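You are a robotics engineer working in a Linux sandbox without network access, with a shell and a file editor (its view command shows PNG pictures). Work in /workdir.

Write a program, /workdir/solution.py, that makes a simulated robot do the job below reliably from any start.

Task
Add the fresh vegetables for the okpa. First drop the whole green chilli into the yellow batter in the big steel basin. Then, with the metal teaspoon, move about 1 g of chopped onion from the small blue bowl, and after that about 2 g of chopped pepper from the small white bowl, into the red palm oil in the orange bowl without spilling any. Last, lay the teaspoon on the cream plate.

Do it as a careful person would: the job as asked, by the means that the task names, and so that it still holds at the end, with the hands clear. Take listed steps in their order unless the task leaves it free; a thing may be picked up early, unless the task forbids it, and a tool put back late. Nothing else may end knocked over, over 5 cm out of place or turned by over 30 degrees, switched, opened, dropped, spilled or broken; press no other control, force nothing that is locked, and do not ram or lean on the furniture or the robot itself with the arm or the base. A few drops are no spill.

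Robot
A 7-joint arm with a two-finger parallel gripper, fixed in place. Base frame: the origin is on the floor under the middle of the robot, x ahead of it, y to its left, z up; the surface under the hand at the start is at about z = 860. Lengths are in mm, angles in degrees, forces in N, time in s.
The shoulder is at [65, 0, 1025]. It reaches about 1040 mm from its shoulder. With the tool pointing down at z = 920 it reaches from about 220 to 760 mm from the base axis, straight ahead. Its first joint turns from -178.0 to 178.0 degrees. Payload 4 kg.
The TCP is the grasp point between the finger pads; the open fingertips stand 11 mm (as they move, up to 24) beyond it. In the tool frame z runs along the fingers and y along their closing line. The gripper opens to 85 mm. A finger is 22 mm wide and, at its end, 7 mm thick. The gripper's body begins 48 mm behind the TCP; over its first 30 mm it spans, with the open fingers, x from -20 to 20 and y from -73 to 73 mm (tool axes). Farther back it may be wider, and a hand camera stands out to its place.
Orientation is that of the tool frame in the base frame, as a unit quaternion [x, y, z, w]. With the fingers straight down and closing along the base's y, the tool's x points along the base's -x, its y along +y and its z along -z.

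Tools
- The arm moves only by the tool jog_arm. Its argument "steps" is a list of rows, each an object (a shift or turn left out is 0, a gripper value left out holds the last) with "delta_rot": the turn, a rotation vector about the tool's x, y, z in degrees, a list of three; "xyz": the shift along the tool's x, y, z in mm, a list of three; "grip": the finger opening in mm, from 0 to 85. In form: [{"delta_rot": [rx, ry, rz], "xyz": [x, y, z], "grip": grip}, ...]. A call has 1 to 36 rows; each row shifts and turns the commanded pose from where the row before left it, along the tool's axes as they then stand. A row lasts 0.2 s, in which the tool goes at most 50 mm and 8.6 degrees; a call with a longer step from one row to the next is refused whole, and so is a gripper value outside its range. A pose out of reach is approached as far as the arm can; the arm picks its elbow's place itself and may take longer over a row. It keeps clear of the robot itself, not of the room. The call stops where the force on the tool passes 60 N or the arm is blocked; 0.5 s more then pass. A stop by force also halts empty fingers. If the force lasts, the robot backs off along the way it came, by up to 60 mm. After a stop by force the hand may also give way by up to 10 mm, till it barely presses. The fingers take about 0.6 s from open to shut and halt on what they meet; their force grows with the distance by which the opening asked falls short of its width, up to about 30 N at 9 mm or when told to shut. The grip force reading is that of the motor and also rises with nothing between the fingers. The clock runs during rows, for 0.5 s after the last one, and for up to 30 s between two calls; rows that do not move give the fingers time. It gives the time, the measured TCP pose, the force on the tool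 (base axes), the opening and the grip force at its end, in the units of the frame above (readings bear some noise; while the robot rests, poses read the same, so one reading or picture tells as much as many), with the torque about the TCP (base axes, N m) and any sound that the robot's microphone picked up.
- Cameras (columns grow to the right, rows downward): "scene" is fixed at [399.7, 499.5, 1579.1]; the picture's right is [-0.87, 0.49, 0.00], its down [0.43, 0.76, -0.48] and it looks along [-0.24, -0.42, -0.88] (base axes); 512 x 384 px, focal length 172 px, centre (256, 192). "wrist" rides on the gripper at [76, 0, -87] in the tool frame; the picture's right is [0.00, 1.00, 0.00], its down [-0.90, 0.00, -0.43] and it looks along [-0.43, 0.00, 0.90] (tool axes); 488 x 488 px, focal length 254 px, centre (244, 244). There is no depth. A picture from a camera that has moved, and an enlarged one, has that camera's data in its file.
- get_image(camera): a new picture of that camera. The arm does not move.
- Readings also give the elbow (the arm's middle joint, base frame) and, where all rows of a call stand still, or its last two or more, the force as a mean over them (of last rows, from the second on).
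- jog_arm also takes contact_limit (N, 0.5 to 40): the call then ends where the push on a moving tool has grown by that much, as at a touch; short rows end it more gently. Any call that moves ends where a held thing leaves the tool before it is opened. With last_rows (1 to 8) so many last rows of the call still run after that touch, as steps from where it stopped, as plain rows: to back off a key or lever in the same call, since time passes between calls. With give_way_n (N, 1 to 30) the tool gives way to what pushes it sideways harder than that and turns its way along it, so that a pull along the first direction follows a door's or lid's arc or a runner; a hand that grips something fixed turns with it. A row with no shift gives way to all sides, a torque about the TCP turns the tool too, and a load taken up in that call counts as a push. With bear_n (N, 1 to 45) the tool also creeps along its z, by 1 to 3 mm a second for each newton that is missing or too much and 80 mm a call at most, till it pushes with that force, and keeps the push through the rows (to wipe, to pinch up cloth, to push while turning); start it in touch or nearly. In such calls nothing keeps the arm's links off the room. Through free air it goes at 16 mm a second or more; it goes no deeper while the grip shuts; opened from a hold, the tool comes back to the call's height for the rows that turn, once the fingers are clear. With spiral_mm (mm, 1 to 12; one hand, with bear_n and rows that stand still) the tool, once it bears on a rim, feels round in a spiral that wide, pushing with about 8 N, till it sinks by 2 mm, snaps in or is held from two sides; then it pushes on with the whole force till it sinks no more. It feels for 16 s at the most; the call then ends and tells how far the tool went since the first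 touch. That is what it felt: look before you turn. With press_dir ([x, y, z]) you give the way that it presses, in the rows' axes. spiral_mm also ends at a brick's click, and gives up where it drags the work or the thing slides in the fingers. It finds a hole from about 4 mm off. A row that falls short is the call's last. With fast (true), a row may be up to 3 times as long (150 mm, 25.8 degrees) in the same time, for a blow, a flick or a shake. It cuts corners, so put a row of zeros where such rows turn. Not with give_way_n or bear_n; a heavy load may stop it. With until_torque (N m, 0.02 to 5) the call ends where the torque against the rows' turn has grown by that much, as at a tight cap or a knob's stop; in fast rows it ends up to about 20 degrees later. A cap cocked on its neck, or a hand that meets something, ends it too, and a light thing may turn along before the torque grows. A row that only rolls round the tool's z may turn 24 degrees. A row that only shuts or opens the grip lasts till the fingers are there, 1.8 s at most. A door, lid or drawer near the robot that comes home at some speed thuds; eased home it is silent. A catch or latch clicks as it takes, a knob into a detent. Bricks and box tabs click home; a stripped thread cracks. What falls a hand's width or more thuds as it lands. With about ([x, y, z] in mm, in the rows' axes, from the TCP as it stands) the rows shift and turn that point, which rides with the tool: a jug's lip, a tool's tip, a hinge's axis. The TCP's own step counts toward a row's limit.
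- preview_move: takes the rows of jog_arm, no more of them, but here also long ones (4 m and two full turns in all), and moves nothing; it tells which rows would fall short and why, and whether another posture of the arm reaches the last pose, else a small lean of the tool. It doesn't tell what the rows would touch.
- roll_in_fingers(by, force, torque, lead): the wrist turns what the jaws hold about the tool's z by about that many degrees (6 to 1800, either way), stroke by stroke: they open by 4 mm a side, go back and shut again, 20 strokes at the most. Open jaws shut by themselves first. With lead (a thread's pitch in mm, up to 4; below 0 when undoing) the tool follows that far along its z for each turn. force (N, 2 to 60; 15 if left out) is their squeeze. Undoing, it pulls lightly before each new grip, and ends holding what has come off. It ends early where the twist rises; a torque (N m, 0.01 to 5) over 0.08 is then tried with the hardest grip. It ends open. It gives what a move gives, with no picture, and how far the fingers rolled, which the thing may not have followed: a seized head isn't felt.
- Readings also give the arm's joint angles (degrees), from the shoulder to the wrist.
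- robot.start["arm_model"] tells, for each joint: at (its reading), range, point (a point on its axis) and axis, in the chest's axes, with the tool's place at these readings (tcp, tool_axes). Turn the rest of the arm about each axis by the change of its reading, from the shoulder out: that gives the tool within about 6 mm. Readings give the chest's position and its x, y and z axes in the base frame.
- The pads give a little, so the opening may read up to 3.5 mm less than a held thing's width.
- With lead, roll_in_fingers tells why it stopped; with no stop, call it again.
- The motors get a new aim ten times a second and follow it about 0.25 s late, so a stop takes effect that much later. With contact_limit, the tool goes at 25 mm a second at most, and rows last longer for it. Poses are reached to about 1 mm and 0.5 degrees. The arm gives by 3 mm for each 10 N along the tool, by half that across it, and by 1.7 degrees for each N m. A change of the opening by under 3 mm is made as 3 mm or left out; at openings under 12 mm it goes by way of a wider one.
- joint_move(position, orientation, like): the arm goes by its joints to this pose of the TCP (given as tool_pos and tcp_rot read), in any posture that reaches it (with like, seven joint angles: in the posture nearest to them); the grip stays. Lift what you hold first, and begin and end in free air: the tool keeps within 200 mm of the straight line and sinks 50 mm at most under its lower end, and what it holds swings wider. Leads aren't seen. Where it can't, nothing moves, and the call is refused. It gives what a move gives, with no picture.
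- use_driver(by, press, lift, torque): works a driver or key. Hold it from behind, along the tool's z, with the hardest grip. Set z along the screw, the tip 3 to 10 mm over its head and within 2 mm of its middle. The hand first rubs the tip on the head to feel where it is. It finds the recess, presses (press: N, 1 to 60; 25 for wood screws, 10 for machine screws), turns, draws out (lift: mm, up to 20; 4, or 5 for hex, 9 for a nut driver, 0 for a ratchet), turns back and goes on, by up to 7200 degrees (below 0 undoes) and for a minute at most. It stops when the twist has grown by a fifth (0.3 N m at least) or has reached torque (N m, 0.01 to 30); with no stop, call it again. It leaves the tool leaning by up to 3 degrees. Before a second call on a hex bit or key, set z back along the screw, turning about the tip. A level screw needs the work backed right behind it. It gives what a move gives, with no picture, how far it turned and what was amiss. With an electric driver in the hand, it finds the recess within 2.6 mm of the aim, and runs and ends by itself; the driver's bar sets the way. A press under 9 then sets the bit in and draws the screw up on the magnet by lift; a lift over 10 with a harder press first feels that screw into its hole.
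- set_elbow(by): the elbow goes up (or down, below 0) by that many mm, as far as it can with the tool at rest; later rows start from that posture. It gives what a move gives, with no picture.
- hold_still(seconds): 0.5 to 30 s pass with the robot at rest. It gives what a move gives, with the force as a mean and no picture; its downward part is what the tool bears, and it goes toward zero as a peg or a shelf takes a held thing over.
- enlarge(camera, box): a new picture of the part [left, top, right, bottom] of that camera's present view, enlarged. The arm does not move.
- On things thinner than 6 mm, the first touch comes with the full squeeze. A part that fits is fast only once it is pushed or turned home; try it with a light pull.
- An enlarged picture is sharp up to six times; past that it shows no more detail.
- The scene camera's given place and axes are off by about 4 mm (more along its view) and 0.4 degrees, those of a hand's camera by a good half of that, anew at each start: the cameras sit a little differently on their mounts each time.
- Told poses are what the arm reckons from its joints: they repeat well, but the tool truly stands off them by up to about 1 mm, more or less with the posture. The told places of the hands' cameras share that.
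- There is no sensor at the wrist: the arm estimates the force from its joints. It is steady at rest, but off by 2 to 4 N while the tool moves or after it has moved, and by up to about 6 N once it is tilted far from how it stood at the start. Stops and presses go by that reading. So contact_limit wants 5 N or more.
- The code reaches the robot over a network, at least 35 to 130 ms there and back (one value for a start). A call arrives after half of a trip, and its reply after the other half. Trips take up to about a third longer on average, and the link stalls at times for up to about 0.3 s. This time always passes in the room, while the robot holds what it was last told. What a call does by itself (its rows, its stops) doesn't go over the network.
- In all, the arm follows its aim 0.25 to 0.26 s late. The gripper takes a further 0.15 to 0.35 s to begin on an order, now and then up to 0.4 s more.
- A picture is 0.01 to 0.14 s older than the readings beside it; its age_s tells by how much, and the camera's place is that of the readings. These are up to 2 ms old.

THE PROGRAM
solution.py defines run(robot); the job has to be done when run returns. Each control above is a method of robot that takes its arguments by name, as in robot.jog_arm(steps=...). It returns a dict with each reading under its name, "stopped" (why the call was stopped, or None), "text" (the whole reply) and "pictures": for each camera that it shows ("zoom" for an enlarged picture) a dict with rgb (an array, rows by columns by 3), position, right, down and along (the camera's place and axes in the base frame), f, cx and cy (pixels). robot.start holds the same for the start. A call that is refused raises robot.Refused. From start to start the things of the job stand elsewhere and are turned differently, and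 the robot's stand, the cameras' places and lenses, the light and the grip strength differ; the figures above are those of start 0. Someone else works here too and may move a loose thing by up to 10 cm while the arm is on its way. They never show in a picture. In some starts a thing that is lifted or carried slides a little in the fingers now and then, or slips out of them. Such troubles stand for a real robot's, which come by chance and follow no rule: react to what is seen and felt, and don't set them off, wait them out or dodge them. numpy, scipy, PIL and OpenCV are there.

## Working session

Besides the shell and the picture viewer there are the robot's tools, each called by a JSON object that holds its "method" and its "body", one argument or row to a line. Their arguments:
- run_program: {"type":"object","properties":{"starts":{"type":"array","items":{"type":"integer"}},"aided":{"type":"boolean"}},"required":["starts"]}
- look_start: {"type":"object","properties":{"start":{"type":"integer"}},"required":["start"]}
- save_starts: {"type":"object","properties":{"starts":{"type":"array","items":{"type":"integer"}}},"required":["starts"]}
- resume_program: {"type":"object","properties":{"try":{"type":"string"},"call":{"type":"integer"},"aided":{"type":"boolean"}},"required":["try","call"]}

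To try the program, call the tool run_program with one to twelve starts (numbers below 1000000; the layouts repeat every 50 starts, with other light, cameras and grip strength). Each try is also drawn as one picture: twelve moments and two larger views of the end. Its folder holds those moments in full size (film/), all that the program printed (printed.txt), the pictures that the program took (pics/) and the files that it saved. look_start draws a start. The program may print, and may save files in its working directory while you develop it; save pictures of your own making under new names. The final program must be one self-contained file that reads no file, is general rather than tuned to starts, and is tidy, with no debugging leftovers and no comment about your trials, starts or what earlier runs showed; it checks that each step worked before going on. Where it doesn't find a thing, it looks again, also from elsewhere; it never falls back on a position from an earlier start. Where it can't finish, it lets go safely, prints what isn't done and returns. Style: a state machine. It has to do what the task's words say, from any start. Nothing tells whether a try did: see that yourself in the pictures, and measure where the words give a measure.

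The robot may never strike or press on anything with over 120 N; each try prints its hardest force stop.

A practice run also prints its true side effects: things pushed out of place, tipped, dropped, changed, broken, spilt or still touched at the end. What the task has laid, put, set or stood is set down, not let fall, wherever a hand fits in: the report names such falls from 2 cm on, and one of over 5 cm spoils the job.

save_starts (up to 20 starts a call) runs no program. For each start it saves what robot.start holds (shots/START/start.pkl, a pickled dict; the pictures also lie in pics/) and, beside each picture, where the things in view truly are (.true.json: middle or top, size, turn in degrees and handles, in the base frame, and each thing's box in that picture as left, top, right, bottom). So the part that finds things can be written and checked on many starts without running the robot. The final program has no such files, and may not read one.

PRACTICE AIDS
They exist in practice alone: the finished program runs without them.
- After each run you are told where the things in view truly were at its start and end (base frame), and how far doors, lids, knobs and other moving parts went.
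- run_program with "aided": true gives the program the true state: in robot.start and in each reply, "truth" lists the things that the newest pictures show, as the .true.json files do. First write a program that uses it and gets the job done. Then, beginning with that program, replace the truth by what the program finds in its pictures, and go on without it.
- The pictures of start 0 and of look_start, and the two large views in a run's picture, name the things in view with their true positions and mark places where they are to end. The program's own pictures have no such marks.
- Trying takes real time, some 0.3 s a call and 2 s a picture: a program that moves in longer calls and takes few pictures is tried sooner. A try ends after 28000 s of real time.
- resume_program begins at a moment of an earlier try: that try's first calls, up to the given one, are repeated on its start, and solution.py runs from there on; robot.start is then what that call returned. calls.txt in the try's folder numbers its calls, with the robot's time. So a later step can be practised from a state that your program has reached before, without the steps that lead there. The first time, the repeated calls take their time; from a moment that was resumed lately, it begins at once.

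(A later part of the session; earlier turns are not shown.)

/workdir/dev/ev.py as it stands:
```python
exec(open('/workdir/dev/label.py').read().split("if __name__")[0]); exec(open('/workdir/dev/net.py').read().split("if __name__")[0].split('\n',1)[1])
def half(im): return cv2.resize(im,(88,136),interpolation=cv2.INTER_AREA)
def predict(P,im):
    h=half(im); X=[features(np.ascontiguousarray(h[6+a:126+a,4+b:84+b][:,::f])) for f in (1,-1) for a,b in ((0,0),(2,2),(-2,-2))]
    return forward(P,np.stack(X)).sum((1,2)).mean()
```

View /workdir/dev/m.png

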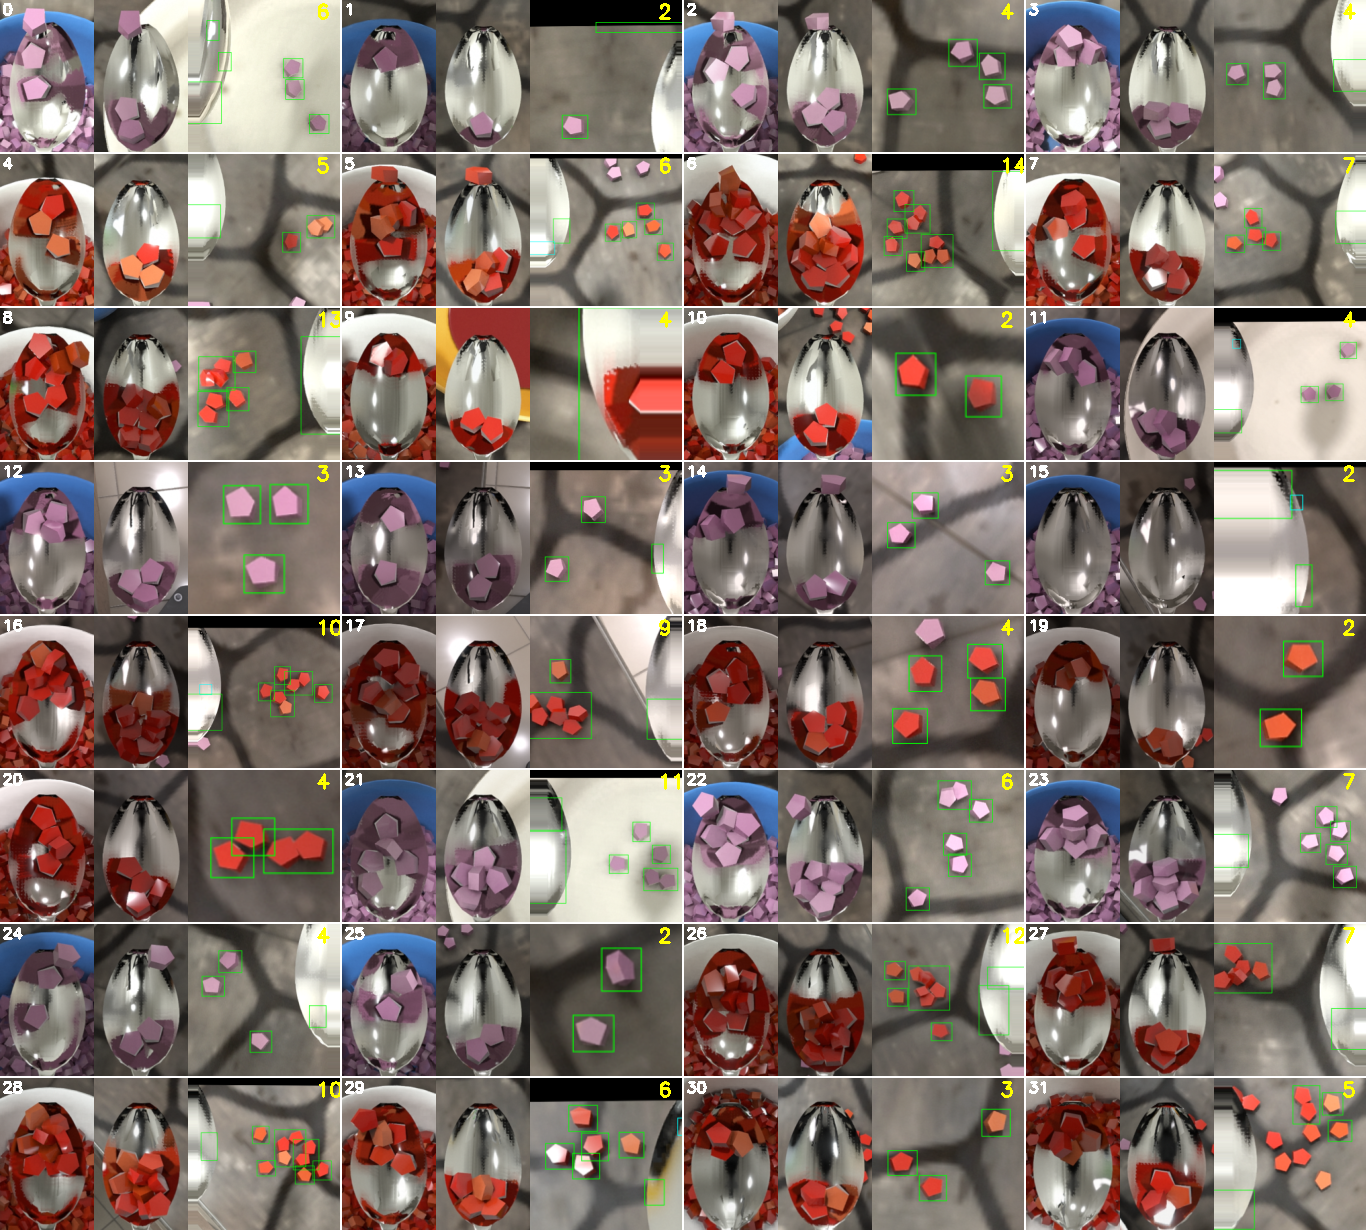

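```bash
cd /workdir; ls; ls dev src data; wc -l src/*; cat dev/label.py; cat dev/l2.py; cat dev/l3.py
```

```text
data
dev
pics
runs
shots
solution.py
src
start0
data:
027_start1.pkl
027_start2.pkl
027_start3.pkl
029_start10.pkl
029_start11.pkl
029_start12.pkl
029_start6.pkl
029_start7.pkl
029_start8.pkl
029_start9.pkl
032_start14.pkl
032_start15.pkl
032_start16.pkl
032_start18.pkl
032_start19.pkl
032_start20.pkl
032_start21.pkl
036_start22.pkl
036_start23.pkl
036_start24.pkl
036_start26.pkl
036_start27.pkl
036_start28.pkl
e1
e2
man.json
pending.json
pre.log
pre.net
syn1.npy
syn1.pkl
syn2.npy
syn2.pkl
t10.pkl

dev:
base.py
build.sh
c1.py
c2.py
c3.py
cnt.py
collect.py
drop.py
ds.py
e1.py
e5.py
ev.py
exp1.py
exp2.py
exp3.py
exp4.py
g1.py
h1.py
h10.py
h11.py
h2.py
h3.py
h4.py
h5.py
h6.py
h7.py
h8.py
h9.py
hooks.py
kin.py
l1.py
l2.py
l3.py
lab.py
label.py
lib.py
load.py
m.png
m2.png
mont.py
mv.py
net.py
ov0.png
ov1.png
ov2.png
overview.py
p1.py
p2.py
p3.py
p4.py
p5.py
p6.py
q1.py
q2.py
q3.py
q4.py
rect.py
res1.py
res2.py
slips.py
syn.py
t1.py
t2.py
t3.py
t4.py
t5.py
t6.py
t7.py
t8.py
t9.py
tall.py
trace.py
v1.py
v2.py
v3.py
v4.py
v5.py

src:
a_geometry.py
b_things.py
c_vision.py
d_counter.py
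f_arm.py
g_finder.py
h_job.py
   95 src/a_geometry.py
   66 src/b_things.py
  337 src/c_vision.py
    7 src/d_counter.py
  233 src/f_arm.py
  132 src/g_finder.py
  484 src/h_job.py
 1354 total
exec(open('/workdir/dev/load.py').read())
import os
def loads():
    out=[]
    for f in sorted(glob.glob('/workdir/data/0*_start*.pkl')):
        for r in pickle.load(open(f,'rb')): r['id']='%s.%d'%(f.split('/')[-1][:-4].replace('_start','s')[1:],r['k']); out.append(r)
    return out
def chroma(im,src):
    x=np.log(cv2.GaussianBlur(im.astype(np.float32),(0,0),.8)+10); r,g,b=cv2.split(x)
    return (r-g)+.8*(b-g) if src=='onion' else (r-g)+.25*(b-g)
def blobs(r):
    A,B=r['A'],r['B']; a,b=chroma(A,r['src']),chroma(B,r['src']); bg=cv2.medianBlur(np.clip(a*100+100,0,255).astype(np.uint8),61).astype(np.float32)/100-1
    th=.27 if r['src']=='onion' else .42
    ma,mb=(a-bg>th),(b-bg>th)
    la,lb=(np.log(cv2.GaussianBlur(x.astype(np.float32),(0,0),.8)[...,0]+10) for x in (A,B))
    dc=b-cv2.dilate(a,np.ones((3,3))); dl=lb-cv2.dilate(la,np.ones((3,3)))-np.median(lb-la)
    new=(dc>th)|((dc>th*.4)&(dl>.2))|(dl>.45)
    new=cv2.morphologyEx(new.astype(np.uint8),cv2.MORPH_OPEN,np.ones((6,6)))
    gone=cv2.morphologyEx((a-cv2.dilate(b,np.ones((3,3)))>th).astype(np.uint8),cv2.MORPH_OPEN,np.ones((6,6)))
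    n,lab,st,c=cv2.connectedComponentsWithStats(new)
    return [(st[i,4]/9,c[i],st[i,:4]) for i in range(1,n) if 8<c[i][0]<345 or st[i,4]>300 and min(st[i,0],360-st[i,0]-st[i,2])>1],gone.sum()/9
UNIT={'onion':64,'pepper':64}
def auto(r):
    B,gone=blobs(r); u=UNIT[r['src']]; k=[a/u for a,_,_ in B if a>8]; n=sum(max(round(x),x>.4) for x in k)
    edge=any(min(s[0],s[1],360-s[0]-s[2],396-s[1]-s[3])<3 for a,_,s in B if a>8)
    sure=all(.62<x<1.32 or 1.72<x<2.25 for x in k) and gone<12 and not edge
    return int(n),sure,B
MAN=json.load(open('/workdir/data/man.json')) if os.path.exists('/workdir/data/man.json') else {}
def label(r): 
    if r['id'] in MAN: return MAN[r['id']]
    n,s,_=auto(r); return n if s else None
if __name__=='__main__':
    L=loads()
    for src in UNIT:
        ar=np.array([b[0] for r in L if r['src']==src for b in blobs(r)[0]]); print(src,np.histogram(ar,np.arange(0,170,8))[0])
    print(len(L),sum(auto(r)[1] for r in L))
exec(open('/workdir/dev/ev.py').read())
P=pickle.load(open(sys.argv[2] if len(sys.argv)>2 else 'data/pre.net','rb'))
L=[r for r in loads() if r['id'] not in MAN]; sel=[]; T=[]; Z=154
for r in L:
    n,sure,B=auto(r); p=np.mean([predict(P,v['img']) for v in r['views']])
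    if sure and abs(p-n)<.45+.12*n: MAN[r['id']]=n
    else: sel.append((r,p))
json.dump(MAN,open('data/man.json','w')); print(len(L),len(sel)); sel=sel[:int(sys.argv[1])]
for i,(r,p) in enumerate(sel):
    n,sure,B=auto(r); im=r['B'].astype(np.float32); a=chroma(r['A'],r['src'])
    im=np.clip(255*(im/max(np.percentile(im,99),150))**.85,0,255).astype(np.uint8)
    big=[b for b in B if b[0]>20]
    for ar,c,s in B:
        if ar>8: cv2.rectangle(im,(s[0]-4,s[1]-4),(s[0]+s[2]+4,s[1]+s[3]+4),(0,255,0) if ar>26 else (0,255,255),1)
    if big:
        Q=np.array([b[1] for b in big]); c=(Q.min(0)+Q.max(0))/2; h=max((Q.max(0)-Q.min(0)).max()/2+40,70)
    else: c,h=np.array([180,198]),190
    im=cv2.resize(cv2.getRectSubPix(im,(int(2*h),)*2,tuple(map(float,c))),(Z,Z),interpolation=cv2.INTER_AREA)[...,::-1].copy()
    v=[cv2.resize(x['img'][20:250,18:158],(94,Z),interpolation=cv2.INTER_AREA)[...,::-1] for x in (r['views'][0],r['views'][-1])]
    im=np.hstack(v+[im])
    cv2.putText(im,'%d'%i,(2,14),0,.5,(255,255,255),2); cv2.putText(im,str(n),(im.shape[1]-26,18),0,.65,(0,255,255),2); im[-2:]=im[:,-2:]=255; T.append(im)
sheet(T,4); json.dump([(r['id'],auto(r)[0]) for r,p in sel],open('data/pending.json','w'))
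import json,sys,os
M=json.load(open('data/man.json')) if os.path.exists('data/man.json') else {}
P=json.load(open('data/pending.json')); fix=dict(x.split('=') for x in sys.argv[1:])
for i,(k,n) in enumerate(P): v=fix.get(str(i),n); M[k]=None if v=='x' else int(v)
json.dump(M,open('data/man.json','w')); print(len(M))
```

```bash
cd /workdir; cat dev/net.py; cat dev/ev.py; cat dev/e1.py; cat dev/ds.py; cat dev/collect.py; cat dev/build.sh; cat dev/hooks.py
```

```text
exec(open('/workdir/dev/load.py').read())
from numpy.lib.stride_tricks import as_strided
f32=np.float32
# crop: 2 px/mm, u 81..21 (120 rows), v 20..-20 (80 cols)
CU,CV=np.meshgrid(81-(np.arange(120)+.5)/2,20-(np.arange(80)+.5)/2,indexing='ij')
MASK=ramp(np.minimum(np.hypot((CU-48)/25.5,CV/17.5),np.hypot((CU-70)/9.5,CV/13)),1.06,.98).astype(f32)
def features(rgb):
    x=np.log(rgb.astype(f32)+12); r,g,b=cv2.split(x); l=.6*r+.2*g+.2*b
    return np.dstack([np.tanh(7*(l-cv2.GaussianBlur(l,(0,0),2.5))),1.5*(l-np.average(l,weights=MASK)),1.5*(r-g),2*(b-g)])*MASK[...,None]
LAYERS=((5,4,12,2),(3,12,20,2),(3,20,20,1),(3,20,20,2),(3,20,20,1),(3,20,16,1),(1,16,1,1))
def init(rng):
    P=[]
    for k,a,b,s in LAYERS: P+=[(rng.normal(size=(k*k*a,b))*np.sqrt(2/(k*k*a))*(.3 if b==1 else .5 if a==b and s==1 else 1)).astype(f32),np.zeros(b,f32)]
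    return P
def cols(x,k,s):
    p=k//2; x=np.pad(x,((0,0),(p,p),(p,p),(0,0))); n,h,w,c=x.shape; oh,ow=(h-k)//s+1,(w-k)//s+1; t=x.strides
    return as_strided(x,(n,oh,ow,k,k*c),(t[0],t[1]*s,t[2]*s,t[1],t[3])).reshape(n*oh*ow,k*k*c),(n,oh,ow)
def forward(P,x,tape=None):
    for i,(k,a,b,s) in enumerate(LAYERS):
        c,sh=cols(x,k,s); y=(c@P[2*i]+P[2*i+1]).reshape(*sh,b)
        if b>1: y=np.maximum(y,0)
        if tape is not None: tape.append((c,x.shape,y>0))
        x=x+y if a==b and s==1 else y
    return x[...,0]/8
def backward(P,tape,g):
    G=[None]*len(P); g=(g/8)[...,None].astype(f32)
    for i in range(len(LAYERS)-1,-1,-1):
        k,a,b,s=LAYERS[i]; c,xs,m=tape[i]; gy=g*m if b>1 else g; gf=gy.reshape(-1,b)
        G[2*i]=c.T@gf; G[2*i+1]=gf.sum(0)
        if i==0: break
        if s==1: gx=(cols(gy,k,1)[0]@P[2*i].reshape(k,k,a,b)[::-1,::-1].transpose(0,1,3,2).reshape(-1,a)).reshape(xs)
        else:
            n,oh,ow,_=gy.shape; gx=np.zeros((n,xs[1]+2,xs[2]+2,a),f32); Wk=P[2*i].reshape(k,k,a,b)
            for u in range(k):
                for v in range(k): gx[:,u:u+oh*s:s,v:v+ow*s:s]+=(gf@Wk[u,v].T).reshape(n,oh,ow,a)
            gx=gx[:,1:-1,1:-1]
        g=gx+g if a==b and s==1 else gx
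    return G
OU,OV=81-(np.arange(15)*8+.5)/2,20-(np.arange(10)*8+.5)/2
def density(C):
    D=np.zeros((15,10),f32)
    for u,v in C:
        d=np.outer(np.exp(-(OU-u)**2/11),np.exp(-(OV-v)**2/11)); D+=d/d.sum()
    return D
def augment(rng,im,C=None,amount=1.):
    """im: stored crop at 2 px/mm (136 x 88)"""
    if rng is None: return features(im[6:126,4:84]),C
    a=np.radians(rng.normal(0,2)*amount); sc=1+rng.normal(0,.02)*amount; fl=rng.choice([-1,1]); sh=rng.normal(0,(.7,1))*amount*2
    A=sc*np.array([[np.cos(a)*fl,-np.sin(a)],[np.sin(a)*fl,np.cos(a)]]); t=np.array([39.5,67.5])+sh-A@np.array([43.5,73.5])
    x=cv2.warpAffine(im,np.c_[A,t],(80,120),flags=cv2.INTER_CUBIC,borderMode=cv2.BORDER_REPLICATE).astype(f32)
    x=255*(x/255)**f32(np.exp(rng.normal(0,.08)))*np.exp(rng.normal(0,.15)+rng.normal(0,.04,3)).astype(f32)
    if rng.random()<.3: x=cv2.GaussianBlur(x,(0,0),rng.uniform(.3,.7))
    x=np.clip(x+rng.standard_normal(x.shape,f32)*f32(rng.uniform(0,2.2)),0,255)
    if C is not None and len(C):
        p=np.c_[(22-C[:,1])*2-.5,(84-C[:,0])*2-.5]@A.T+t; C=np.c_[81-(p[:,1]+.5)/2,20-(p[:,0]+.5)/2]
    return features(x),C
class Adam:
    def __init__(s,P): s.m=[0*p for p in P]; s.v=[0*p for p in P]; s.t=0
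    def step(s,P,G,lr,wd=.02):
        s.t+=1; nr=np.sqrt(sum((g*g).sum() for g in G)); s.avg=nr if s.t==1 else .98*s.avg+.02*min(nr,2*s.avg); c=f32(min(1,2*s.avg/nr))
        for p,g,m,v in zip(P,G,s.m,s.v):
            g=g*c; m*=.9; m+=.1*g; v*=.995; v+=.005*g*g; p-=lr*((m/(1-.9**s.t))/(np.sqrt(v/(1-.995**s.t))+1e-8)+wd*p*(p.ndim>1))
def synthetic():
    S=[(np.load(f,mmap_mode='r'),pickle.load(open(f[:-3]+'pkl','rb'))) for f in sorted(glob.glob('/workdir/data/syn*.npy'))]
    def draw(rng):
        X,L=S[rng.integers(len(S))]; i=rng.integers(len(L)); return augment(rng,np.array(X[i]),L[i])
    return draw
def huber(e,d=1.): return np.clip(e,-d,d)
if __name__=='__main__':
    rng=np.random.default_rng(0); P=init(rng); opt=Adam(P); draw=synthetic(); N=int(sys.argv[1]); B=24; t0=time.time(); E=[]
    for it in range(N):
        S=[draw(rng) for _ in range(B)]; x=np.stack([s[0] for s in S]); D=np.stack([density(s[1]) for s in S]); tape=[]
        y=forward(P,x,tape); e=(y-D).sum((1,2)); E.append(((e*e).mean(),((y-D)**2).sum((1,2)).mean()))
        opt.step(P,backward(P,tape,(y-D)+.02*huber(e)[:,None,None]),3e-3*min(1,it/300+.01)*(.02+.98*(1-it/N)))
        if (it+1)%max(N//20,1)==0: print(it,'%.0fs'%(time.time()-t0),np.sqrt(np.mean(E,0)).round(3),flush=True); E=[]; pickle.dump(P,open('data/pre.net','wb'))
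exec(open('/workdir/dev/label.py').read().split("if __name__")[0]); exec(open('/workdir/dev/net.py').read().split("if __name__")[0].split('\n',1)[1])
def half(im): return cv2.resize(im,(88,136),interpolation=cv2.INTER_AREA)
def predict(P,im):
    h=half(im); X=[features(np.ascontiguousarray(h[6+a:126+a,4+b:84+b][:,::f])) for f in (1,-1) for a,b in ((0,0),(2,2),(-2,-2))]
    return forward(P,np.stack(X)).sum((1,2)).mean()
exec(open('/workdir/dev/ev.py').read())
P=pickle.load(open(sys.argv[1],'rb')); L=loads(); R=[]
for r in L:
    if len(r['views'])>=3: R.append([auto(r)[0],r['src']=='onion']+[predict(P,v['img']) for v in (r['views'][0],r['views'][1],r['views'][-1])])
R=np.array(R)
for o in (1,0):
    X=R[R[:,1]==o]
    for lo,hi in ((0,0),(1,2),(3,4),(5,6),(7,8),(9,20)):
        Y=X[(X[:,0]>=lo)&(X[:,0]<=hi)]; e=Y[:,2:]-Y[:,:1]; print(o,lo,hi,len(Y),e.mean(0).round(2),e.std(0).round(2),e.mean(1).std().round(2))
print(np.round([predict(P,v['img']) for r in L for v in r['empty']],1))
exec(open('/workdir/dev/load.py').read())
import os
KB=4.  # px/mm of the stored crops: u 84..16 downward, v -22..22
GRID=lattice(84-(np.arange(272)+.5)/KB,22-(np.arange(176)+.5)/KB,[9.]).reshape(272,176,3)
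def crop(d,h):
    v=d['view']; pts=d['pose'].p+(h.hollow+(GRID-SPOON_HOLLOW)@h.axes.T)@d['pose'].axes.T
    return v.sample(cv2.GaussianBlur(v.rgb,(0,0),.6),pts)
def table(v,spot,yaw,K=3.):
    g=lattice(-np.arange(-66,66,1/K),-np.arange(-60,60,1/K),[0.]).reshape(396,360,3)@turn(yaw).T+spot+3*UP
    return v.sample(v.rgb,g)
if __name__=='__main__':
  for run in sys.argv[1:]:
    out='data/'+run.split('/')[1]+'.pkl'
    if os.path.exists(out) or not os.path.exists(run+'/rec.pkl'): continue
    S={d['n']:d for d in shots(run)}; R=pickle.load(open(run+'/rec.pkl','rb')); L=[]
    for k,r in enumerate(R):
        f=lambda s:(lambda h:dict(img=crop(S[s['n']],h),hold=h.values,clear=s['clear']))(Hold(np.r_[s['hold'],0][:6]))
        yaw=S[r['before']]['pose'].yaw
        L.append(dict(k=k,last=r.get('last'),src=r['src'],h=r['h'],views=[f(s) for s in r['shots']],empty=[f(s) for s in r['empty']],
                      A=table(S[r['before']]['view'],r['spot'],yaw),B=table(S[r['after']]['view'],r['spot'],yaw)))
    pickle.dump(L,open(out,'wb'))
from scipy.spatial import Delaunay
PATIENCE.update({State.MAKE_ROOM:20,State.COUNT:45,State.POUR:45,State.SCOOP:70})
class Collector(Job):
    N=20
    def __init__(s,robot):
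        super().__init__(robot); s.rng=np.random.default_rng(int(abs(robot.start['pictures']['scene']['position'][0])*100)); s.rec=[]; s.spots=None; s.pick(); s.shots=[]
    def pick(s):
        k=int(len(s.rec)>=9); s.portions=[PORTIONS[k]]; s.h=s.rng.integers(*((7,18),(4,12))[k])
        if len(s.rec)==9: s.tracks=[]
        if len(s.rec)>=s.N: s.portions=[]
    def helping(s): return s.h
    def pieces_on_spoon(s):
        a=s.arm; s.follow_spoon(a.look()); h=s.planner.hold; v=a.look(a.pose.point(h.hollow),38)
        s.shots.append(dict(n=SPY.n,hold=h.values,clear=s.hold_clear)); return 1
    def count(s):
        s.shots=[]; r=Job.count(s); s.load_fits=True; return s.due()
    def find_spots(s):
        a=s.arm; T=SPY.truth; home,yaw=s.homes[Thing.SPOON]
        pts=[home+70*heading(yaw),home-70*heading(yaw),s.homes[Thing.CHILLI][0]]+[p+c for d,p in s.planner.dishes.items() for c in circle(d.wall[0][0]+15,0,8)]
        hull=Delaunay(np.array(pts)[:,:2]); g=lattice(np.arange(-800,800,8.),np.arange(-800,800,8.),[TABLE])
        ok=(a.radius(g)>250)&(a.radius(g)<640)
        for c in circle(22,0,6): ok&=hull.find_simplex((g+c)[:,:2])>=0
        for d,p in s.planner.dishes.items(): ok&=apart(g,p)>d.wall[-1][0]+42
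        for n,t in T.items():
            if 'centre' in t and 'size' in t and n not in ['teaspoon','chilli pepper']+[d.name for d in DISHES] and t['centre'][2]>TABLE: ok&=apart(g,np.array(t['centre']))>min(max(t['size'][:2])/2,130)+45
        for u in (-60,-30,0,30,60): ok&=apart(g,home+u*heading(yaw))>50
        g=g[ok]; g=g[np.argsort(a.radius(g))]; out=[]
        while len(g): out.append(g[0]); g=g[apart(g,g[0])>72]
        pl=s.planner.dishes[PLATE]; out=out[::2]+out[1::2]
        log('spots',len(out)); return out
    def pour(s):
        a=s.arm; P=s.planner
        if s.spots is None: s.spots=s.find_spots(); s.si=0
        spot=s.spots[s.si%len(s.spots)]; s.si+=1; z=spot[2]-TABLE
        def poses(yaw,h,side):
            w=s.spoon_poses(spot,((0,110,-14),(-15,70,0),(-24,20+z,28),(-24,20+z,42),(-24,h+z,74),(-20,90,40),(0,110,-14)),yaw)
            w[3]=w[3]._replace(p=w[3].p-16*heading(yaw+90)); w[4]=w[4]._replace(p=w[4].p+20*heading(yaw+90))
            return [w[0]._replace(p=w[0].p+side*78*heading(yaw+90))]+w
        W=P.choose([(abs(yaw-a.pose.yaw)/200+h/10+(a.radius(poses(yaw,h,side)[0].p)>560)*5,poses(yaw,h,side)) for yaw in a.azimuth(spot)+np.arange(-160,161,20) for h in (20,35,50) for side in (-1,1)],spot,P.hold.tip)
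        P.go(W[0],30); s.pieces_on_spoon(); a.look(spot,68); before=SPY.n
        s.load=0; tip=P.hold.tip; src=s.portions[0].name; h=s.h
        a.move(*W[1:6],pivot=tip,mm=20,deg=5); a.move(*W[6:],W[0],pivot=tip)
        a.look(spot,68); after=SPY.n; shots=s.shots; s.shots=[]
        if len(s.rec)%5==0: s.pieces_on_spoon()
        s.rec.append(dict(last=W[5].point(tip)[2]-TABLE,src=src,h=h,shots=shots,empty=s.shots,before=before,after=after,spot=spot)); _pk.dump(s.rec,open('rec.pkl','wb'))
        s.pick(); return s.due()
    def put_back(s):
        r=Job.put_back(s); s.load=0; return s.due()
    def report(s): print(len(s.rec),s.spoon_laid)
def run(robot):
    global SPY
    SPY=_Spy(robot); np.set_printoptions(suppress=True); j=Collector(SPY); _pk.dump(tuple(j.arm.mount),open('mount.pkl','wb')); j.run()
#!/bin/bash
cd /workdir; cat src/[a-z]_*.py "$@" > solution.py; python -c "compile(open('solution.py').read(),'s','exec')" && wc -l solution.py


# ================= dev hooks
import pickle as _pk, time as _time
_LOG=open('log.txt','w')
def log(*a): print(*a,file=_LOG,flush=True)
class _Spy:
    def __init__(s,robot):
        s._r=robot; s.start=robot.start; s.Refused=robot.Refused; s.n=0; s.truth={}; s.last=robot.start; s.tag=''; s._t(robot.start)
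    def _t(s,r):
        for t in r.get('truth') or []: s.truth[t['name']]=t
    def jog_arm(s,**k):
        r=s._r.jog_arm(**k); s.n+=1; s.last=r
        y,p,ro=Rotation.from_quat(r['tcp_rot']).as_euler('ZYX',degrees=True)
        log('  #%d t%.1f rows %d'%(s.n,r['t'],len(k['steps'])),np.round(r['tool_pos']).astype(int),'%d %d %d'%(y,-p,wrap(ro-180)),'F',np.round(r['contact_force']).astype(int),'w',r['grip_width'],'j',np.round(r['joint angles']).astype(int)[[0,1,2,6]],r['stopped'] or '',[x for x in r if 'reach' in x or 'sound' in x or 'heard' in x] or '')
        return r
    def joint_move(s,**k):
        r=s._r.joint_move(**k); s.n+=1; s.last=r; log('  #%d joint_move t%.1f'%(s.n,r['t']),np.round(r['joint angles']).astype(int),r['stopped']); return r
    def hold_still(s,**k):
        r=s._r.hold_still(**k); s.n+=1; s.last=r; return r
    def preview_move(s,**k):
        r=s._r.preview_move(**k); s.n+=1
        if 'would fall short' in r: log('  #%d preview short'%s.n)
        return r
    def _pic(s,r):
        s.n+=1; s._t(r); pic=dict(list(r['pictures'].values())[0]); pic.pop('rgb')
        _pk.dump(dict(pic=pic,truth=r.get('truth'),p=s.last['tool_pos'],q=s.last['tcp_rot'],tag=s.tag),open('v%03d.pkl'%s.n,'wb'))
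        log('  #%d picture'%s.n); return r
    def get_image(s,**k): return s._pic(s._r.get_image(**k))
    def enlarge(s,**k): return s._pic(s._r.enlarge(**k))
    def __getattr__(s,n): return getattr(s._r,n)
```

```bash
cd /workdir; cat src/h_job.py
```

```text
# ---------------------------------------------------------------- the job

Portion = namedtuple("Portion", "name source grams piece_grams")
PORTIONS = (Portion("onion", BLUE_BOWL, 1.0, 0.145), Portion("pepper", WHITE_BOWL, 2.0, 0.112))

# Ways of the spoon's tip: its place from the middle of the dish, its height and its pitch.
STROKE = np.array([(-20, 6, 52), (-10, 6, 48), (0, 6, 44), (10, 6, 41), (20, 6, 38),
                   (28, 6.5, 34), (33, 9, 31), (37, 12, 28), (41, 17, 25), (44, 23, 21),
                   (46, 30, 17), (46, 40, 12), (44, 52, 5), (40, 70, -5), (25, 100, -12)], float)
CARRY_PITCH = -14
SETTLE = ((22, 125, -32), (22, 125, -32), (22, 125, CARRY_PITCH))
TIPPINGS = ((48, 76), (56, 76), (64, 76), (72, 76), (80, 62), (100, 62), (100, 50))

CHILLI_GRIP = 10
HEEL = np.array([-11.0, 0, 24])
GRASP_ALONG = -18
SPOON_ON_PLATE = 10

State = Enum("State", """SURVEY PICK_CHILLI DROP_CHILLI PICK_SPOON NUDGE_SPOON FETCH_SPOON
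    SCOOP COUNT POUR PUT_BACK SET_DOWN LAY_SPOON CHECK RECOVER MAKE_ROOM GIVE_UP END""")
PATIENCE = {State.PICK_SPOON: 24, State.NUDGE_SPOON: 16, State.SCOOP: 50, State.COUNT: 35, State.POUR: 30,
            State.PUT_BACK: 30, State.SET_DOWN: 16, State.RECOVER: 16}
REMEDIES = {NoWay: State.MAKE_ROOM, Missing: State.GIVE_UP}
FROM_AFAR = (State.PICK_CHILLI, State.DROP_CHILLI, State.PICK_SPOON, State.SCOOP, State.SET_DOWN,
             State.LAY_SPOON, State.FETCH_SPOON)


class Job:
    """The state machine. Each state does one step, checks it and names the state to follow."""

    def __init__(self, robot):
        self.arm = Arm(robot)
        self.planner = Planner(self.arm)
        self.finder = Finder(self.arm, self.planner)
        self.counter = PieceCounter()
        self.visits = Counter()
        self.held, self.homes = None, {}
        self.hold_clear = self.chilli_added = self.spoon_laid = self.load_fell = False
        self.hampered = self.spoon_fell = False
        self.yaw = self.tilt = 0
        self.source = None
        self.portions = list(PORTIONS)
        self.added = Counter()
        self.load, self.load_fits = 0, False
        self.tracks = []

    def run(self):
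        state = State.SURVEY
        while state is not State.END:
            self.visits[state] += 1
            if self.visits[state] > PATIENCE.get(state, 8):
                state = State.GIVE_UP
            try:
                if self.arm.wound and state in FROM_AFAR:
                    self.arm.straighten()
                state = getattr(self, state.name.lower())()
            except (Trouble, self.arm.robot.Refused) as trouble:
                print(f"{state.name}: {trouble}")
                state = REMEDIES.get(type(trouble), State.RECOVER)
        self.report()

    def due(self):
        """The state that follows from what is done and what is in the hand."""
        if not self.planner.dishes:
            return State.SURVEY
        if not self.chilli_added:
            return State.DROP_CHILLI if self.held else State.PICK_CHILLI
        if self.spoon_fell:
            return State.FETCH_SPOON
        if not self.held:
            return State.CHECK if self.visits[State.CHECK] else State.PICK_SPOON
        if self.load is None:
            return State.COUNT
        if self.load:
            return State.POUR if self.load_fits else State.PUT_BACK
        if self.hampered:
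            return State.SET_DOWN
        if not self.portions:
            return State.LAY_SPOON
        hold = self.planner.hold
        fit = np.linalg.norm(hold.hollow - hold.pinch) > 47 and -9 < hold.lean < 33
        return State.SCOOP if fit and self.hold_clear else State.SET_DOWN

    def survey(self):
        self.arm.straighten()
        views = self.finder.survey()
        for thing in Thing:
            for lie in self.finder.guesses(thing, views)[:1]:
                self.finder.lies[thing] = lie
        return State.PICK_CHILLI

    # ---- the chilli

    def pick_chilli(self):
        arm = self.arm
        arm.grip(28)
        place, yaw = self.finder.chilli()
        options = []
        for skew, end, angle in lattice((-18, 0, 18), (0, 180), range(0, 36, 2)):
            pose = tipped(FINGERTIP, place, arm.yaw_at(place, yaw + end + skew), 0,
                          arm.azimuth(place), angle)
            lift = 0.7 + abs(pose.axes[2, :2]) @ (11, 14)
            cost = 3 * lift + abs(skew) / 6 + abs(pose.yaw - arm.pose.yaw) / 200
            options.append((cost, [pose.raised(130), pose.raised(lift + 30), pose.raised(lift)]))
        over, near, down = self.planner.choose(options, place)
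        self.planner.go(over)
        arm.move(near)
        view = arm.look()
        spine = place + CHILLI_HEIGHT * UP + np.outer(np.arange(-15, 16, 3), heading(yaw))
        if view.sample(view.tinted(GREEN), spine[None]).mean() < 0.35:
            raise Trouble("the chilli is no longer under the fingers")
        arm.move(down, contact_limit=15)
        arm.grip(CHILLI_GRIP)
        if not arm.holding:
            raise Trouble("the fingers missed the chilli")
        self.held = Thing.CHILLI
        self.homes.setdefault(Thing.CHILLI, (place, yaw))
        arm.move(down.raised(140), mm=25)
        return State.DROP_CHILLI

    def drop_chilli(self):
        arm = self.arm
        self.planner.face(self.planner.dishes[BASIN] + 60 * UP)
        if not self.finder.dish_is_there(BASIN, arm.look()):
            self.finder.seek_dish(BASIN)
        middle = self.planner.dishes[BASIN]
        azimuth, level = arm.azimuth(middle), BASIN.fill[1]
        options = []
        for twist, angle, short in lattice(range(-150, 151, 30), range(0, 46, 5), (0, 25, 50)):
            spot = above(middle - short * heading(azimuth), level + 22)
            pose = tipped(FINGERTIP, spot, azimuth + twist, 0, azimuth, angle)
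            cost = angle / 8 + short / 15 + abs(pose.yaw - arm.pose.yaw) / 60
            options.append((cost, [pose.raised(70), pose]))
        over, down = self.planner.choose(options, middle)
        self.planner.go(over)
        view = arm.look()
        batter = down.point(FINGERTIP) + circle(45, -22, 24)
        batter = batter[view.sees(batter)]
        if not arm.holding or view.sample(view.tinted(YELLOW), batter[None]).mean() < 0.6:
            raise Trouble("the chilli is not over the batter")
        arm.move(down, mm=25)
        arm.grip(38)
        arm.move(over)
        arm.grip(CHILLI_GRIP)
        if arm.holding:
            raise Trouble("the chilli is still in the fingers")
        self.held, self.chilli_added = None, True
        return State.PICK_SPOON

    # ---- the spoon in the hand

    def pick_spoon(self):
        arm = self.arm
        arm.grip(20)
        place, yaw = self.finder.spoon()
        may_nudge = self.visits[State.NUDGE_SPOON] < 0.6 * self.visits[State.PICK_SPOON]
        if may_nudge and self.way_into_the_open(place, yaw, 0).any():
            return State.NUDGE_SPOON

        def grasp(lean):
            down = placing(HEEL, above(place + GRASP_ALONG * heading(yaw), 0.7), yaw, lean)
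            return [down.raised(90), down.raised(30), down]

        over, near, _ = self.planner.choose([(abs(lean - 12), grasp(lean))
                                             for lean in (12, 6, 17, 0, 22)])
        self.planner.go(over)
        arm.move(near)
        place, yaw, roll, quality = fit_spoon(arm.look(), place, yaw)
        if quality < CLEAR_HOLD:
            raise Trouble("the teaspoon is no longer under the fingers")
        self.finder.lies[Thing.SPOON] = place, yaw
        if may_nudge and abs(roll) > 5.5:
            arm.move(over)
            return State.NUDGE_SPOON
        self.homes.setdefault(Thing.SPOON, (place, yaw))
        self.close_on_spoon(grasp(near.lean)[-1], place, yaw)
        self.hampered = False
        return self.lift_spoon()

    def fetch_spoon(self):
        """Take a spoon that has fallen onto a dish wherever its handle is free."""
        arm, dishes = self.arm, self.planner.dishes
        arm.grip(22)
        found = self.finder.propped_spoon()
        if found is None:
            self.spoon_fell = False
            return State.PICK_SPOON
        place, yaw, pitch = found
        options = []
        for along, lean in lattice(range(-58, 3, 5), range(-12, 49, 12)):
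            height = np.interp(along, SPOON_EDGE[:, 0], SPOON_EDGE[:, 2]) - 9
            heel = place + turn(yaw, pitch) @ (along, 0, height)
            lift = max(TABLE + 1 + ground(heel, dishes) - heel[2], 0)
            down = placing(HEEL, heel + lift * UP, arm.yaw_at(place, yaw), lean - pitch)
            if lift < 6:
                options.append((lift + abs(along - GRASP_ALONG) / 20 + abs(lean - 12) / 8,
                                [down.raised(100), down.raised(30), down]))
        over, near, down = self.planner.choose(options)
        self.planner.go(over)
        arm.move(near)
        self.close_on_spoon(down, place, yaw, pitch)
        self.spoon_fell, self.hampered = False, True
        for dish in (BLUE_BOWL, WHITE_BOWL, OIL_BOWL):
            if apart(place + SPOON_HOLLOW[0] * heading(yaw), dishes[dish]) < dish.wall[-1][0]:
                self.source, self.load, self.load_fits = dish, 1, False
        return self.lift_spoon()

    def close_on_spoon(self, down, place, yaw, pitch=0):
        arm = self.arm
        arm.move(down, contact_limit=15)
        arm.grip(0)
        if not (arm.holding and arm.width < 11):
            raise Trouble("the fingers missed the teaspoon's handle")
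        hollow = (place + turn(yaw, pitch) @ SPOON_HOLLOW - arm.pose.p) @ arm.pose.axes
        self.held = Thing.SPOON
        self.planner.carry(Hold([hollow[0], 0, hollow[2], arm.pose.lean + pitch, 0, 0]))

    def lift_spoon(self):
        self.arm.move(self.arm.pose.raised(120), mm=20)
        self.follow_spoon(self.arm.look())
        return self.due()

    def nudge_spoon(self):
        """Press the handle flat, for a spoon that is taken askew turns in the fingers, and slide
        the spoon from any dish that is in the hand's way."""
        arm = self.arm
        place, yaw = self.finder.lies[Thing.SPOON]
        shift = self.way_into_the_open(place, yaw, 8)
        options = []
        for along, skew, lean in lattice((-52, -42), range(-180, 180, 45), (6, -6, 24, -24)):
            down = placing(FINGERTIP, above(place + along * heading(yaw), 1.5),
                           arm.yaw_at(place, yaw + skew), lean)
            cost = along / 10 + abs(lean) / 3 + abs(skew) / 45 + abs(down.yaw - arm.pose.yaw) / 90
            options.append((cost, [down.raised(120), down.raised(14), down]))
        over, near, down = self.planner.choose(options)
        arm.grip(0)
        self.planner.go(over)
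        arm.move(near)
        arm.lower(down)
        if shift.any():
            arm.move(down._replace(p=down.p + shift), mm=6)
        self.finder.lies[Thing.SPOON] = place + shift, yaw
        arm.move(arm.pose.raised(14), arm.pose.raised(120), mm=25)
        return State.PICK_SPOON

    def way_into_the_open(self, place, yaw, spare):
        """The least shift that brings the lying spoon from under the rims and gives the hand
        room beside its handle. A shift toward the robot, where the table ends, counts more."""
        span = np.arange(-80, 81, 8)
        shifts = lattice(span, span, [0])
        points = (place + shifts)[:, None] + np.outer((GRASP_ALONG, -65, 25, 65), heading(yaw))
        lack = sum(np.maximum(rim + spare + np.array([0.9 * top, 8, 8, 8]) - apart(points, at), 0)
                   for dish, at in self.planner.dishes.items() for rim, top in dish.wall[-1:])
        inward = np.maximum(self.arm.radius(place) - self.arm.radius(place + shifts), 0)
        return shifts[np.argmin(4 * lack.sum(1) + np.linalg.norm(shifts, axis=1) + inward)]

    def follow_spoon(self, view):
        """Note how the spoon sits in the fingers, where it may have slid."""
        if not self.arm.holding:
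            raise Trouble("the teaspoon has left the fingers")
        hold, quality = fit_hold(view, self.planner.hold, 9)
        if quality < CLEAR_HOLD + 0.1:
            hold, quality = fit_hold(view, self.planner.hold, 27)
        self.hold_clear = quality > CLEAR_HOLD and abs(hold.roll) < 8.5 and self.arm.width > 4
        if quality > CLEAR_HOLD - 0.1:
            self.planner.carry(hold)

    def spoon_poses(self, place, way, yaw, tilt=0):
        """The poses that lead the spoon's tip along a way that is reckoned from a place."""
        hold = self.planner.hold
        return [placing(hold.tip, above(place + along * heading(yaw), height), yaw,
                        hold.lean - pitch, tilt) for along, height, pitch in way]

    def steer(self, dish, way, **pace):
        poses = self.spoon_poses(self.planner.dishes[dish], way, self.yaw, self.tilt)
        self.arm.move(*poses, pivot=self.planner.hold.tip, **pace)

    def approach(self, dish, ways, cost=lambda yaw: 0):
        """Choose a side and one of the ways, which are in order of liking, and go along its
        first two marks. Gives the rest of it, or None if dish or spoon are not as planned.
        A far dish is reached with the hand tilted outward."""
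        arm, planner = self.arm, self.planner
        place, tip = planner.dishes[dish], planner.hold.tip
        azimuth, options, choices = arm.azimuth(place), [], []
        tilts = (0, 8, 16, 24) if arm.radius(place) > 590 else (0,)
        for twist, tilt, rank in lattice(range(-160, 161, 10), tilts, range(len(ways))):
            choices.append((ways[int(rank)], azimuth + twist, -tilt * np.sign(twist)))
            options.append((cost(azimuth + twist) + rank + tilt / 3
                            + abs(azimuth + twist - arm.pose.yaw) / 200,
                            self.spoon_poses(place, *choices[-1])))
        poses = planner.choose(options, place, tip)
        way, self.yaw, self.tilt = choices[[option[1] is poses for option in options].index(True)]
        planner.go(poses[0], 30)
        arm.move(poses[1], pivot=tip, mm=15, deg=5)
        view = arm.look()
        self.follow_spoon(view)
        there = self.finder.dish_is_there(dish, view)
        if there and apart(planner.dishes[dish], place) < 10 \
                and np.linalg.norm(planner.hold.tip - tip) < 7:
            return way[2:]
        self.steer(dish, way[:1], mm=15, deg=5)
        if not there:
            self.finder.seek_dish(dish)
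        return None

    # ---- the portions

    @property
    def wanted(self):
        """How many pieces of the present portion are still to go."""
        portion = self.portions[0]
        return portion.grams / portion.piece_grams - self.added[portion.name]

    def helping(self):
        return np.clip(self.wanted, 2, 7)

    def scoop(self):
        """Draw the spoon through the bowl, the further the more pieces are wanted."""
        self.source = self.portions[0].source
        start = 28 - 2.4 * self.helping()
        pitch = np.interp(start + 4, STROKE[:6, 0], STROKE[:6, 2])
        way = [(10, 110, 0), (10, 75, 0), (start - 8, 58, pitch + 12), (start - 8, 24, pitch + 10),
               (start + 2, 6, pitch + 4), *STROKE[STROKE[:, 0] > min(start + 4, 24)], *SETTLE]
        way = self.approach(self.source, [way], lambda yaw: sum(
            3 * np.exp(-(wrap(yaw - track) / 35) ** 2) for track in self.tracks[-6:]))
        if way and self.due() is State.SCOOP:
            self.steer(self.source, way[:2])
            self.tracks.append(self.yaw)
            self.load = None
            self.steer(self.source, way[2:-len(SETTLE)], mm=7, deg=4)
        return self.due()

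    def pieces_on_spoon(self):
        arm = self.arm
        self.follow_spoon(arm.look())
        hold = self.planner.hold
        return self.counter.count(arm.look(arm.pose.point(hold.point(SPOON_HOLLOW + (4, 0, 0))), 38), hold)

    def count(self):
        """Count the load as it was scooped, and again when it has slid to the spoon's back."""
        first = self.pieces_on_spoon()
        self.steer(self.source, SETTLE, mm=15, deg=5)
        second = self.pieces_on_spoon()
        load = (first + second) / 2
        self.load = load if second > 0.5 else 0
        self.load_fits = self.hold_clear and load < self.wanted + 1.2
        return self.due()

    def tip_out(self, dish):
        """Tip the load into the dish. Gives the number of pieces that have left the spoon."""
        rim = dish.wall[-1][1]
        way = self.approach(dish, [
            ((15, 115, CARRY_PITCH), (5, rim + 20, 0), (-15, low + 2, 30), (-20, low, 48),
             (-20, height, pitch), (-10, low + 50, 40), (15, 115, 0))
            for height, pitch in TIPPINGS for low in [40 if pitch > 70 else height - 8]])
        if not way:
            return 0
        self.steer(dish, way[:3], mm=15, deg=5)
        self.steer(dish, way[3:])
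        self.counter.stub = 0
        before, left = self.load, self.pieces_on_spoon()
        self.counter.stub = 6
        self.load = left if left > 0.5 else 0
        return before - self.load

    def pour(self):
        self.added[self.portions[0].name] += self.tip_out(OIL_BOWL)
        if not self.load and self.wanted < 1.1:
            self.portions.pop(0)
            self.tracks = []
        return self.due()

    def put_back(self):
        self.tip_out(self.source)
        return self.due()

    # ---- letting go

    def release(self, down):
        """Lower what is held to that pose, let go of it and draw the hand away."""
        arm = self.arm
        arm.lower(down.raised(max(TABLE + 0.7 - down.point(HEEL)[2], 0)))
        arm.grip(arm.width + 14)
        self.held = None
        self.planner.carry(None)
        arm.move(arm.pose.raised(30), mm=10)
        arm.move(arm.pose.raised(90))

    def set_down(self):
        """Put what is held back where it lay, so that it can be taken afresh."""
        arm = self.arm
        place, yaw = self.homes[self.held]

        def down(yaw):
            if self.held is Thing.CHILLI:
                return tipped(FINGERTIP, above(place, 8), yaw, 0, arm.azimuth(place), 12)
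            return self.spoon_poses(place, [(SPOON_TIP[0], SPOON_TIP[2] + 2, 0)], yaw)[0]

        downs = [down(arm.yaw_at(place, yaw + skew)) for skew in (0, -15, 15, -30, 30, 180)]
        over, near = self.planner.choose([(rank, [pose.raised(110), pose.raised(25)])
                                          for rank, pose in enumerate(downs)])
        self.planner.go(over, 30)
        arm.move(near, mm=25)
        if self.held is Thing.SPOON:
            self.follow_spoon(arm.look())
        self.finder.lies[self.held] = place, near.yaw
        self.release(down(near.yaw))
        return self.due()

    def lay_spoon(self):
        tip, height = SPOON_TIP[0], SPOON_TIP[2] + SPOON_ON_PLATE + 3
        if not self.approach(PLATE, [((tip, 120, 0), (tip, 60, 0), (tip, height + 12, 0))]):
            return State.LAY_SPOON
        self.release(*self.spoon_poses(self.planner.dishes[PLATE], [(tip, height, 0)], self.yaw,
                                       self.tilt))
        return State.CHECK

    def check(self):
        """See that the spoon lies on the plate, from one side after another."""
        arm, plate = self.arm, self.planner.dishes[PLATE]
        sides = self.yaw + np.array([0, -30, 30]) + 50 * (self.visits[State.CHECK] - 1)
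        self.planner.face(plate, [arm.yaw_at(plate, side) for side in sides])
        view = arm.look(plate, 125)
        place, *_, quality = fit_spoon(view, plate + SPOON_ON_PLATE * UP, self.yaw, 14)
        self.spoon_laid = (quality > 0.4 and self.finder.dish_is_there(PLATE, view)
                           and apart(place, self.planner.dishes[PLATE]) < 30)
        return State.END if self.spoon_laid or self.visits[State.CHECK] > 2 else State.CHECK

    # ---- when things go wrong

    def recover(self):
        """Feel what is still in the fingers, and rise clear."""
        arm = self.arm
        arm.rest()
        if self.held and not arm.holding:
            self.finder.lies[self.held] = above(arm.pose.point(FINGERTIP), 0), arm.pose.yaw
            self.chilli_added |= apart(arm.pose.p, self.planner.dishes[BASIN]) < 100
            self.spoon_fell = self.held is Thing.SPOON
            self.load_fell |= self.load != 0 and apart(arm.pose.p, self.planner.dishes[self.source]) > 90
            self.held, self.load = None, 0
            self.planner.carry(None)
        if not self.held:
            arm.grip(max(arm.width, 26))
        if arm.pose.p[2] < TABLE + 150:
            lean = self.planner.hold.lean - CARRY_PITCH if self.planner.hold else arm.pose.lean
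            with suppress(NoWay):
                arm.move(arm.pose.raised(30), mm=10)
                arm.move(arm.pose._replace(p=above(arm.pose.p, 180), lean=lean), mm=20, deg=5)
        return self.due()

    def make_room(self):
        """The arm has no way to go on: give up the load, or else the posture or the hold."""
        self.recover()
        if self.load and self.load_fits:
            self.load_fits = False
        else:
            self.hampered = not self.arm.wound
            self.arm.straighten()
        return self.due()

    def give_up(self):
        """Put the load back and set down what is held."""
        for step in (self.recover, self.put_back, self.put_back, self.set_down, self.set_down):
            with suppress(Trouble, self.arm.robot.Refused):
                if step == self.recover or self.held and (self.load != 0 or step == self.set_down):
                    self.load = 1 if self.load is None else self.load
                    step()
        return State.END

    def report(self):
        for portion in PORTIONS:
            grams = self.added[portion.name] * portion.piece_grams
            print(f"{portion.name}: about {grams:.2f} g of {portion.grams:g} g in the oil")
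        undone = ["the chilli is not in the batter"] * (not self.chilli_added)
        undone += [f"the {portion.name} is not all in the oil" for portion in self.portions]
        undone += ["the teaspoon was not seen on the plate"] * (not self.spoon_laid)
        undone += ["a spoonful fell with the teaspoon"] * bool(self.load_fell)
        print("Not done: " + "; ".join(undone) if undone else "Done.")


def run(robot):
    Job(robot).run()
```

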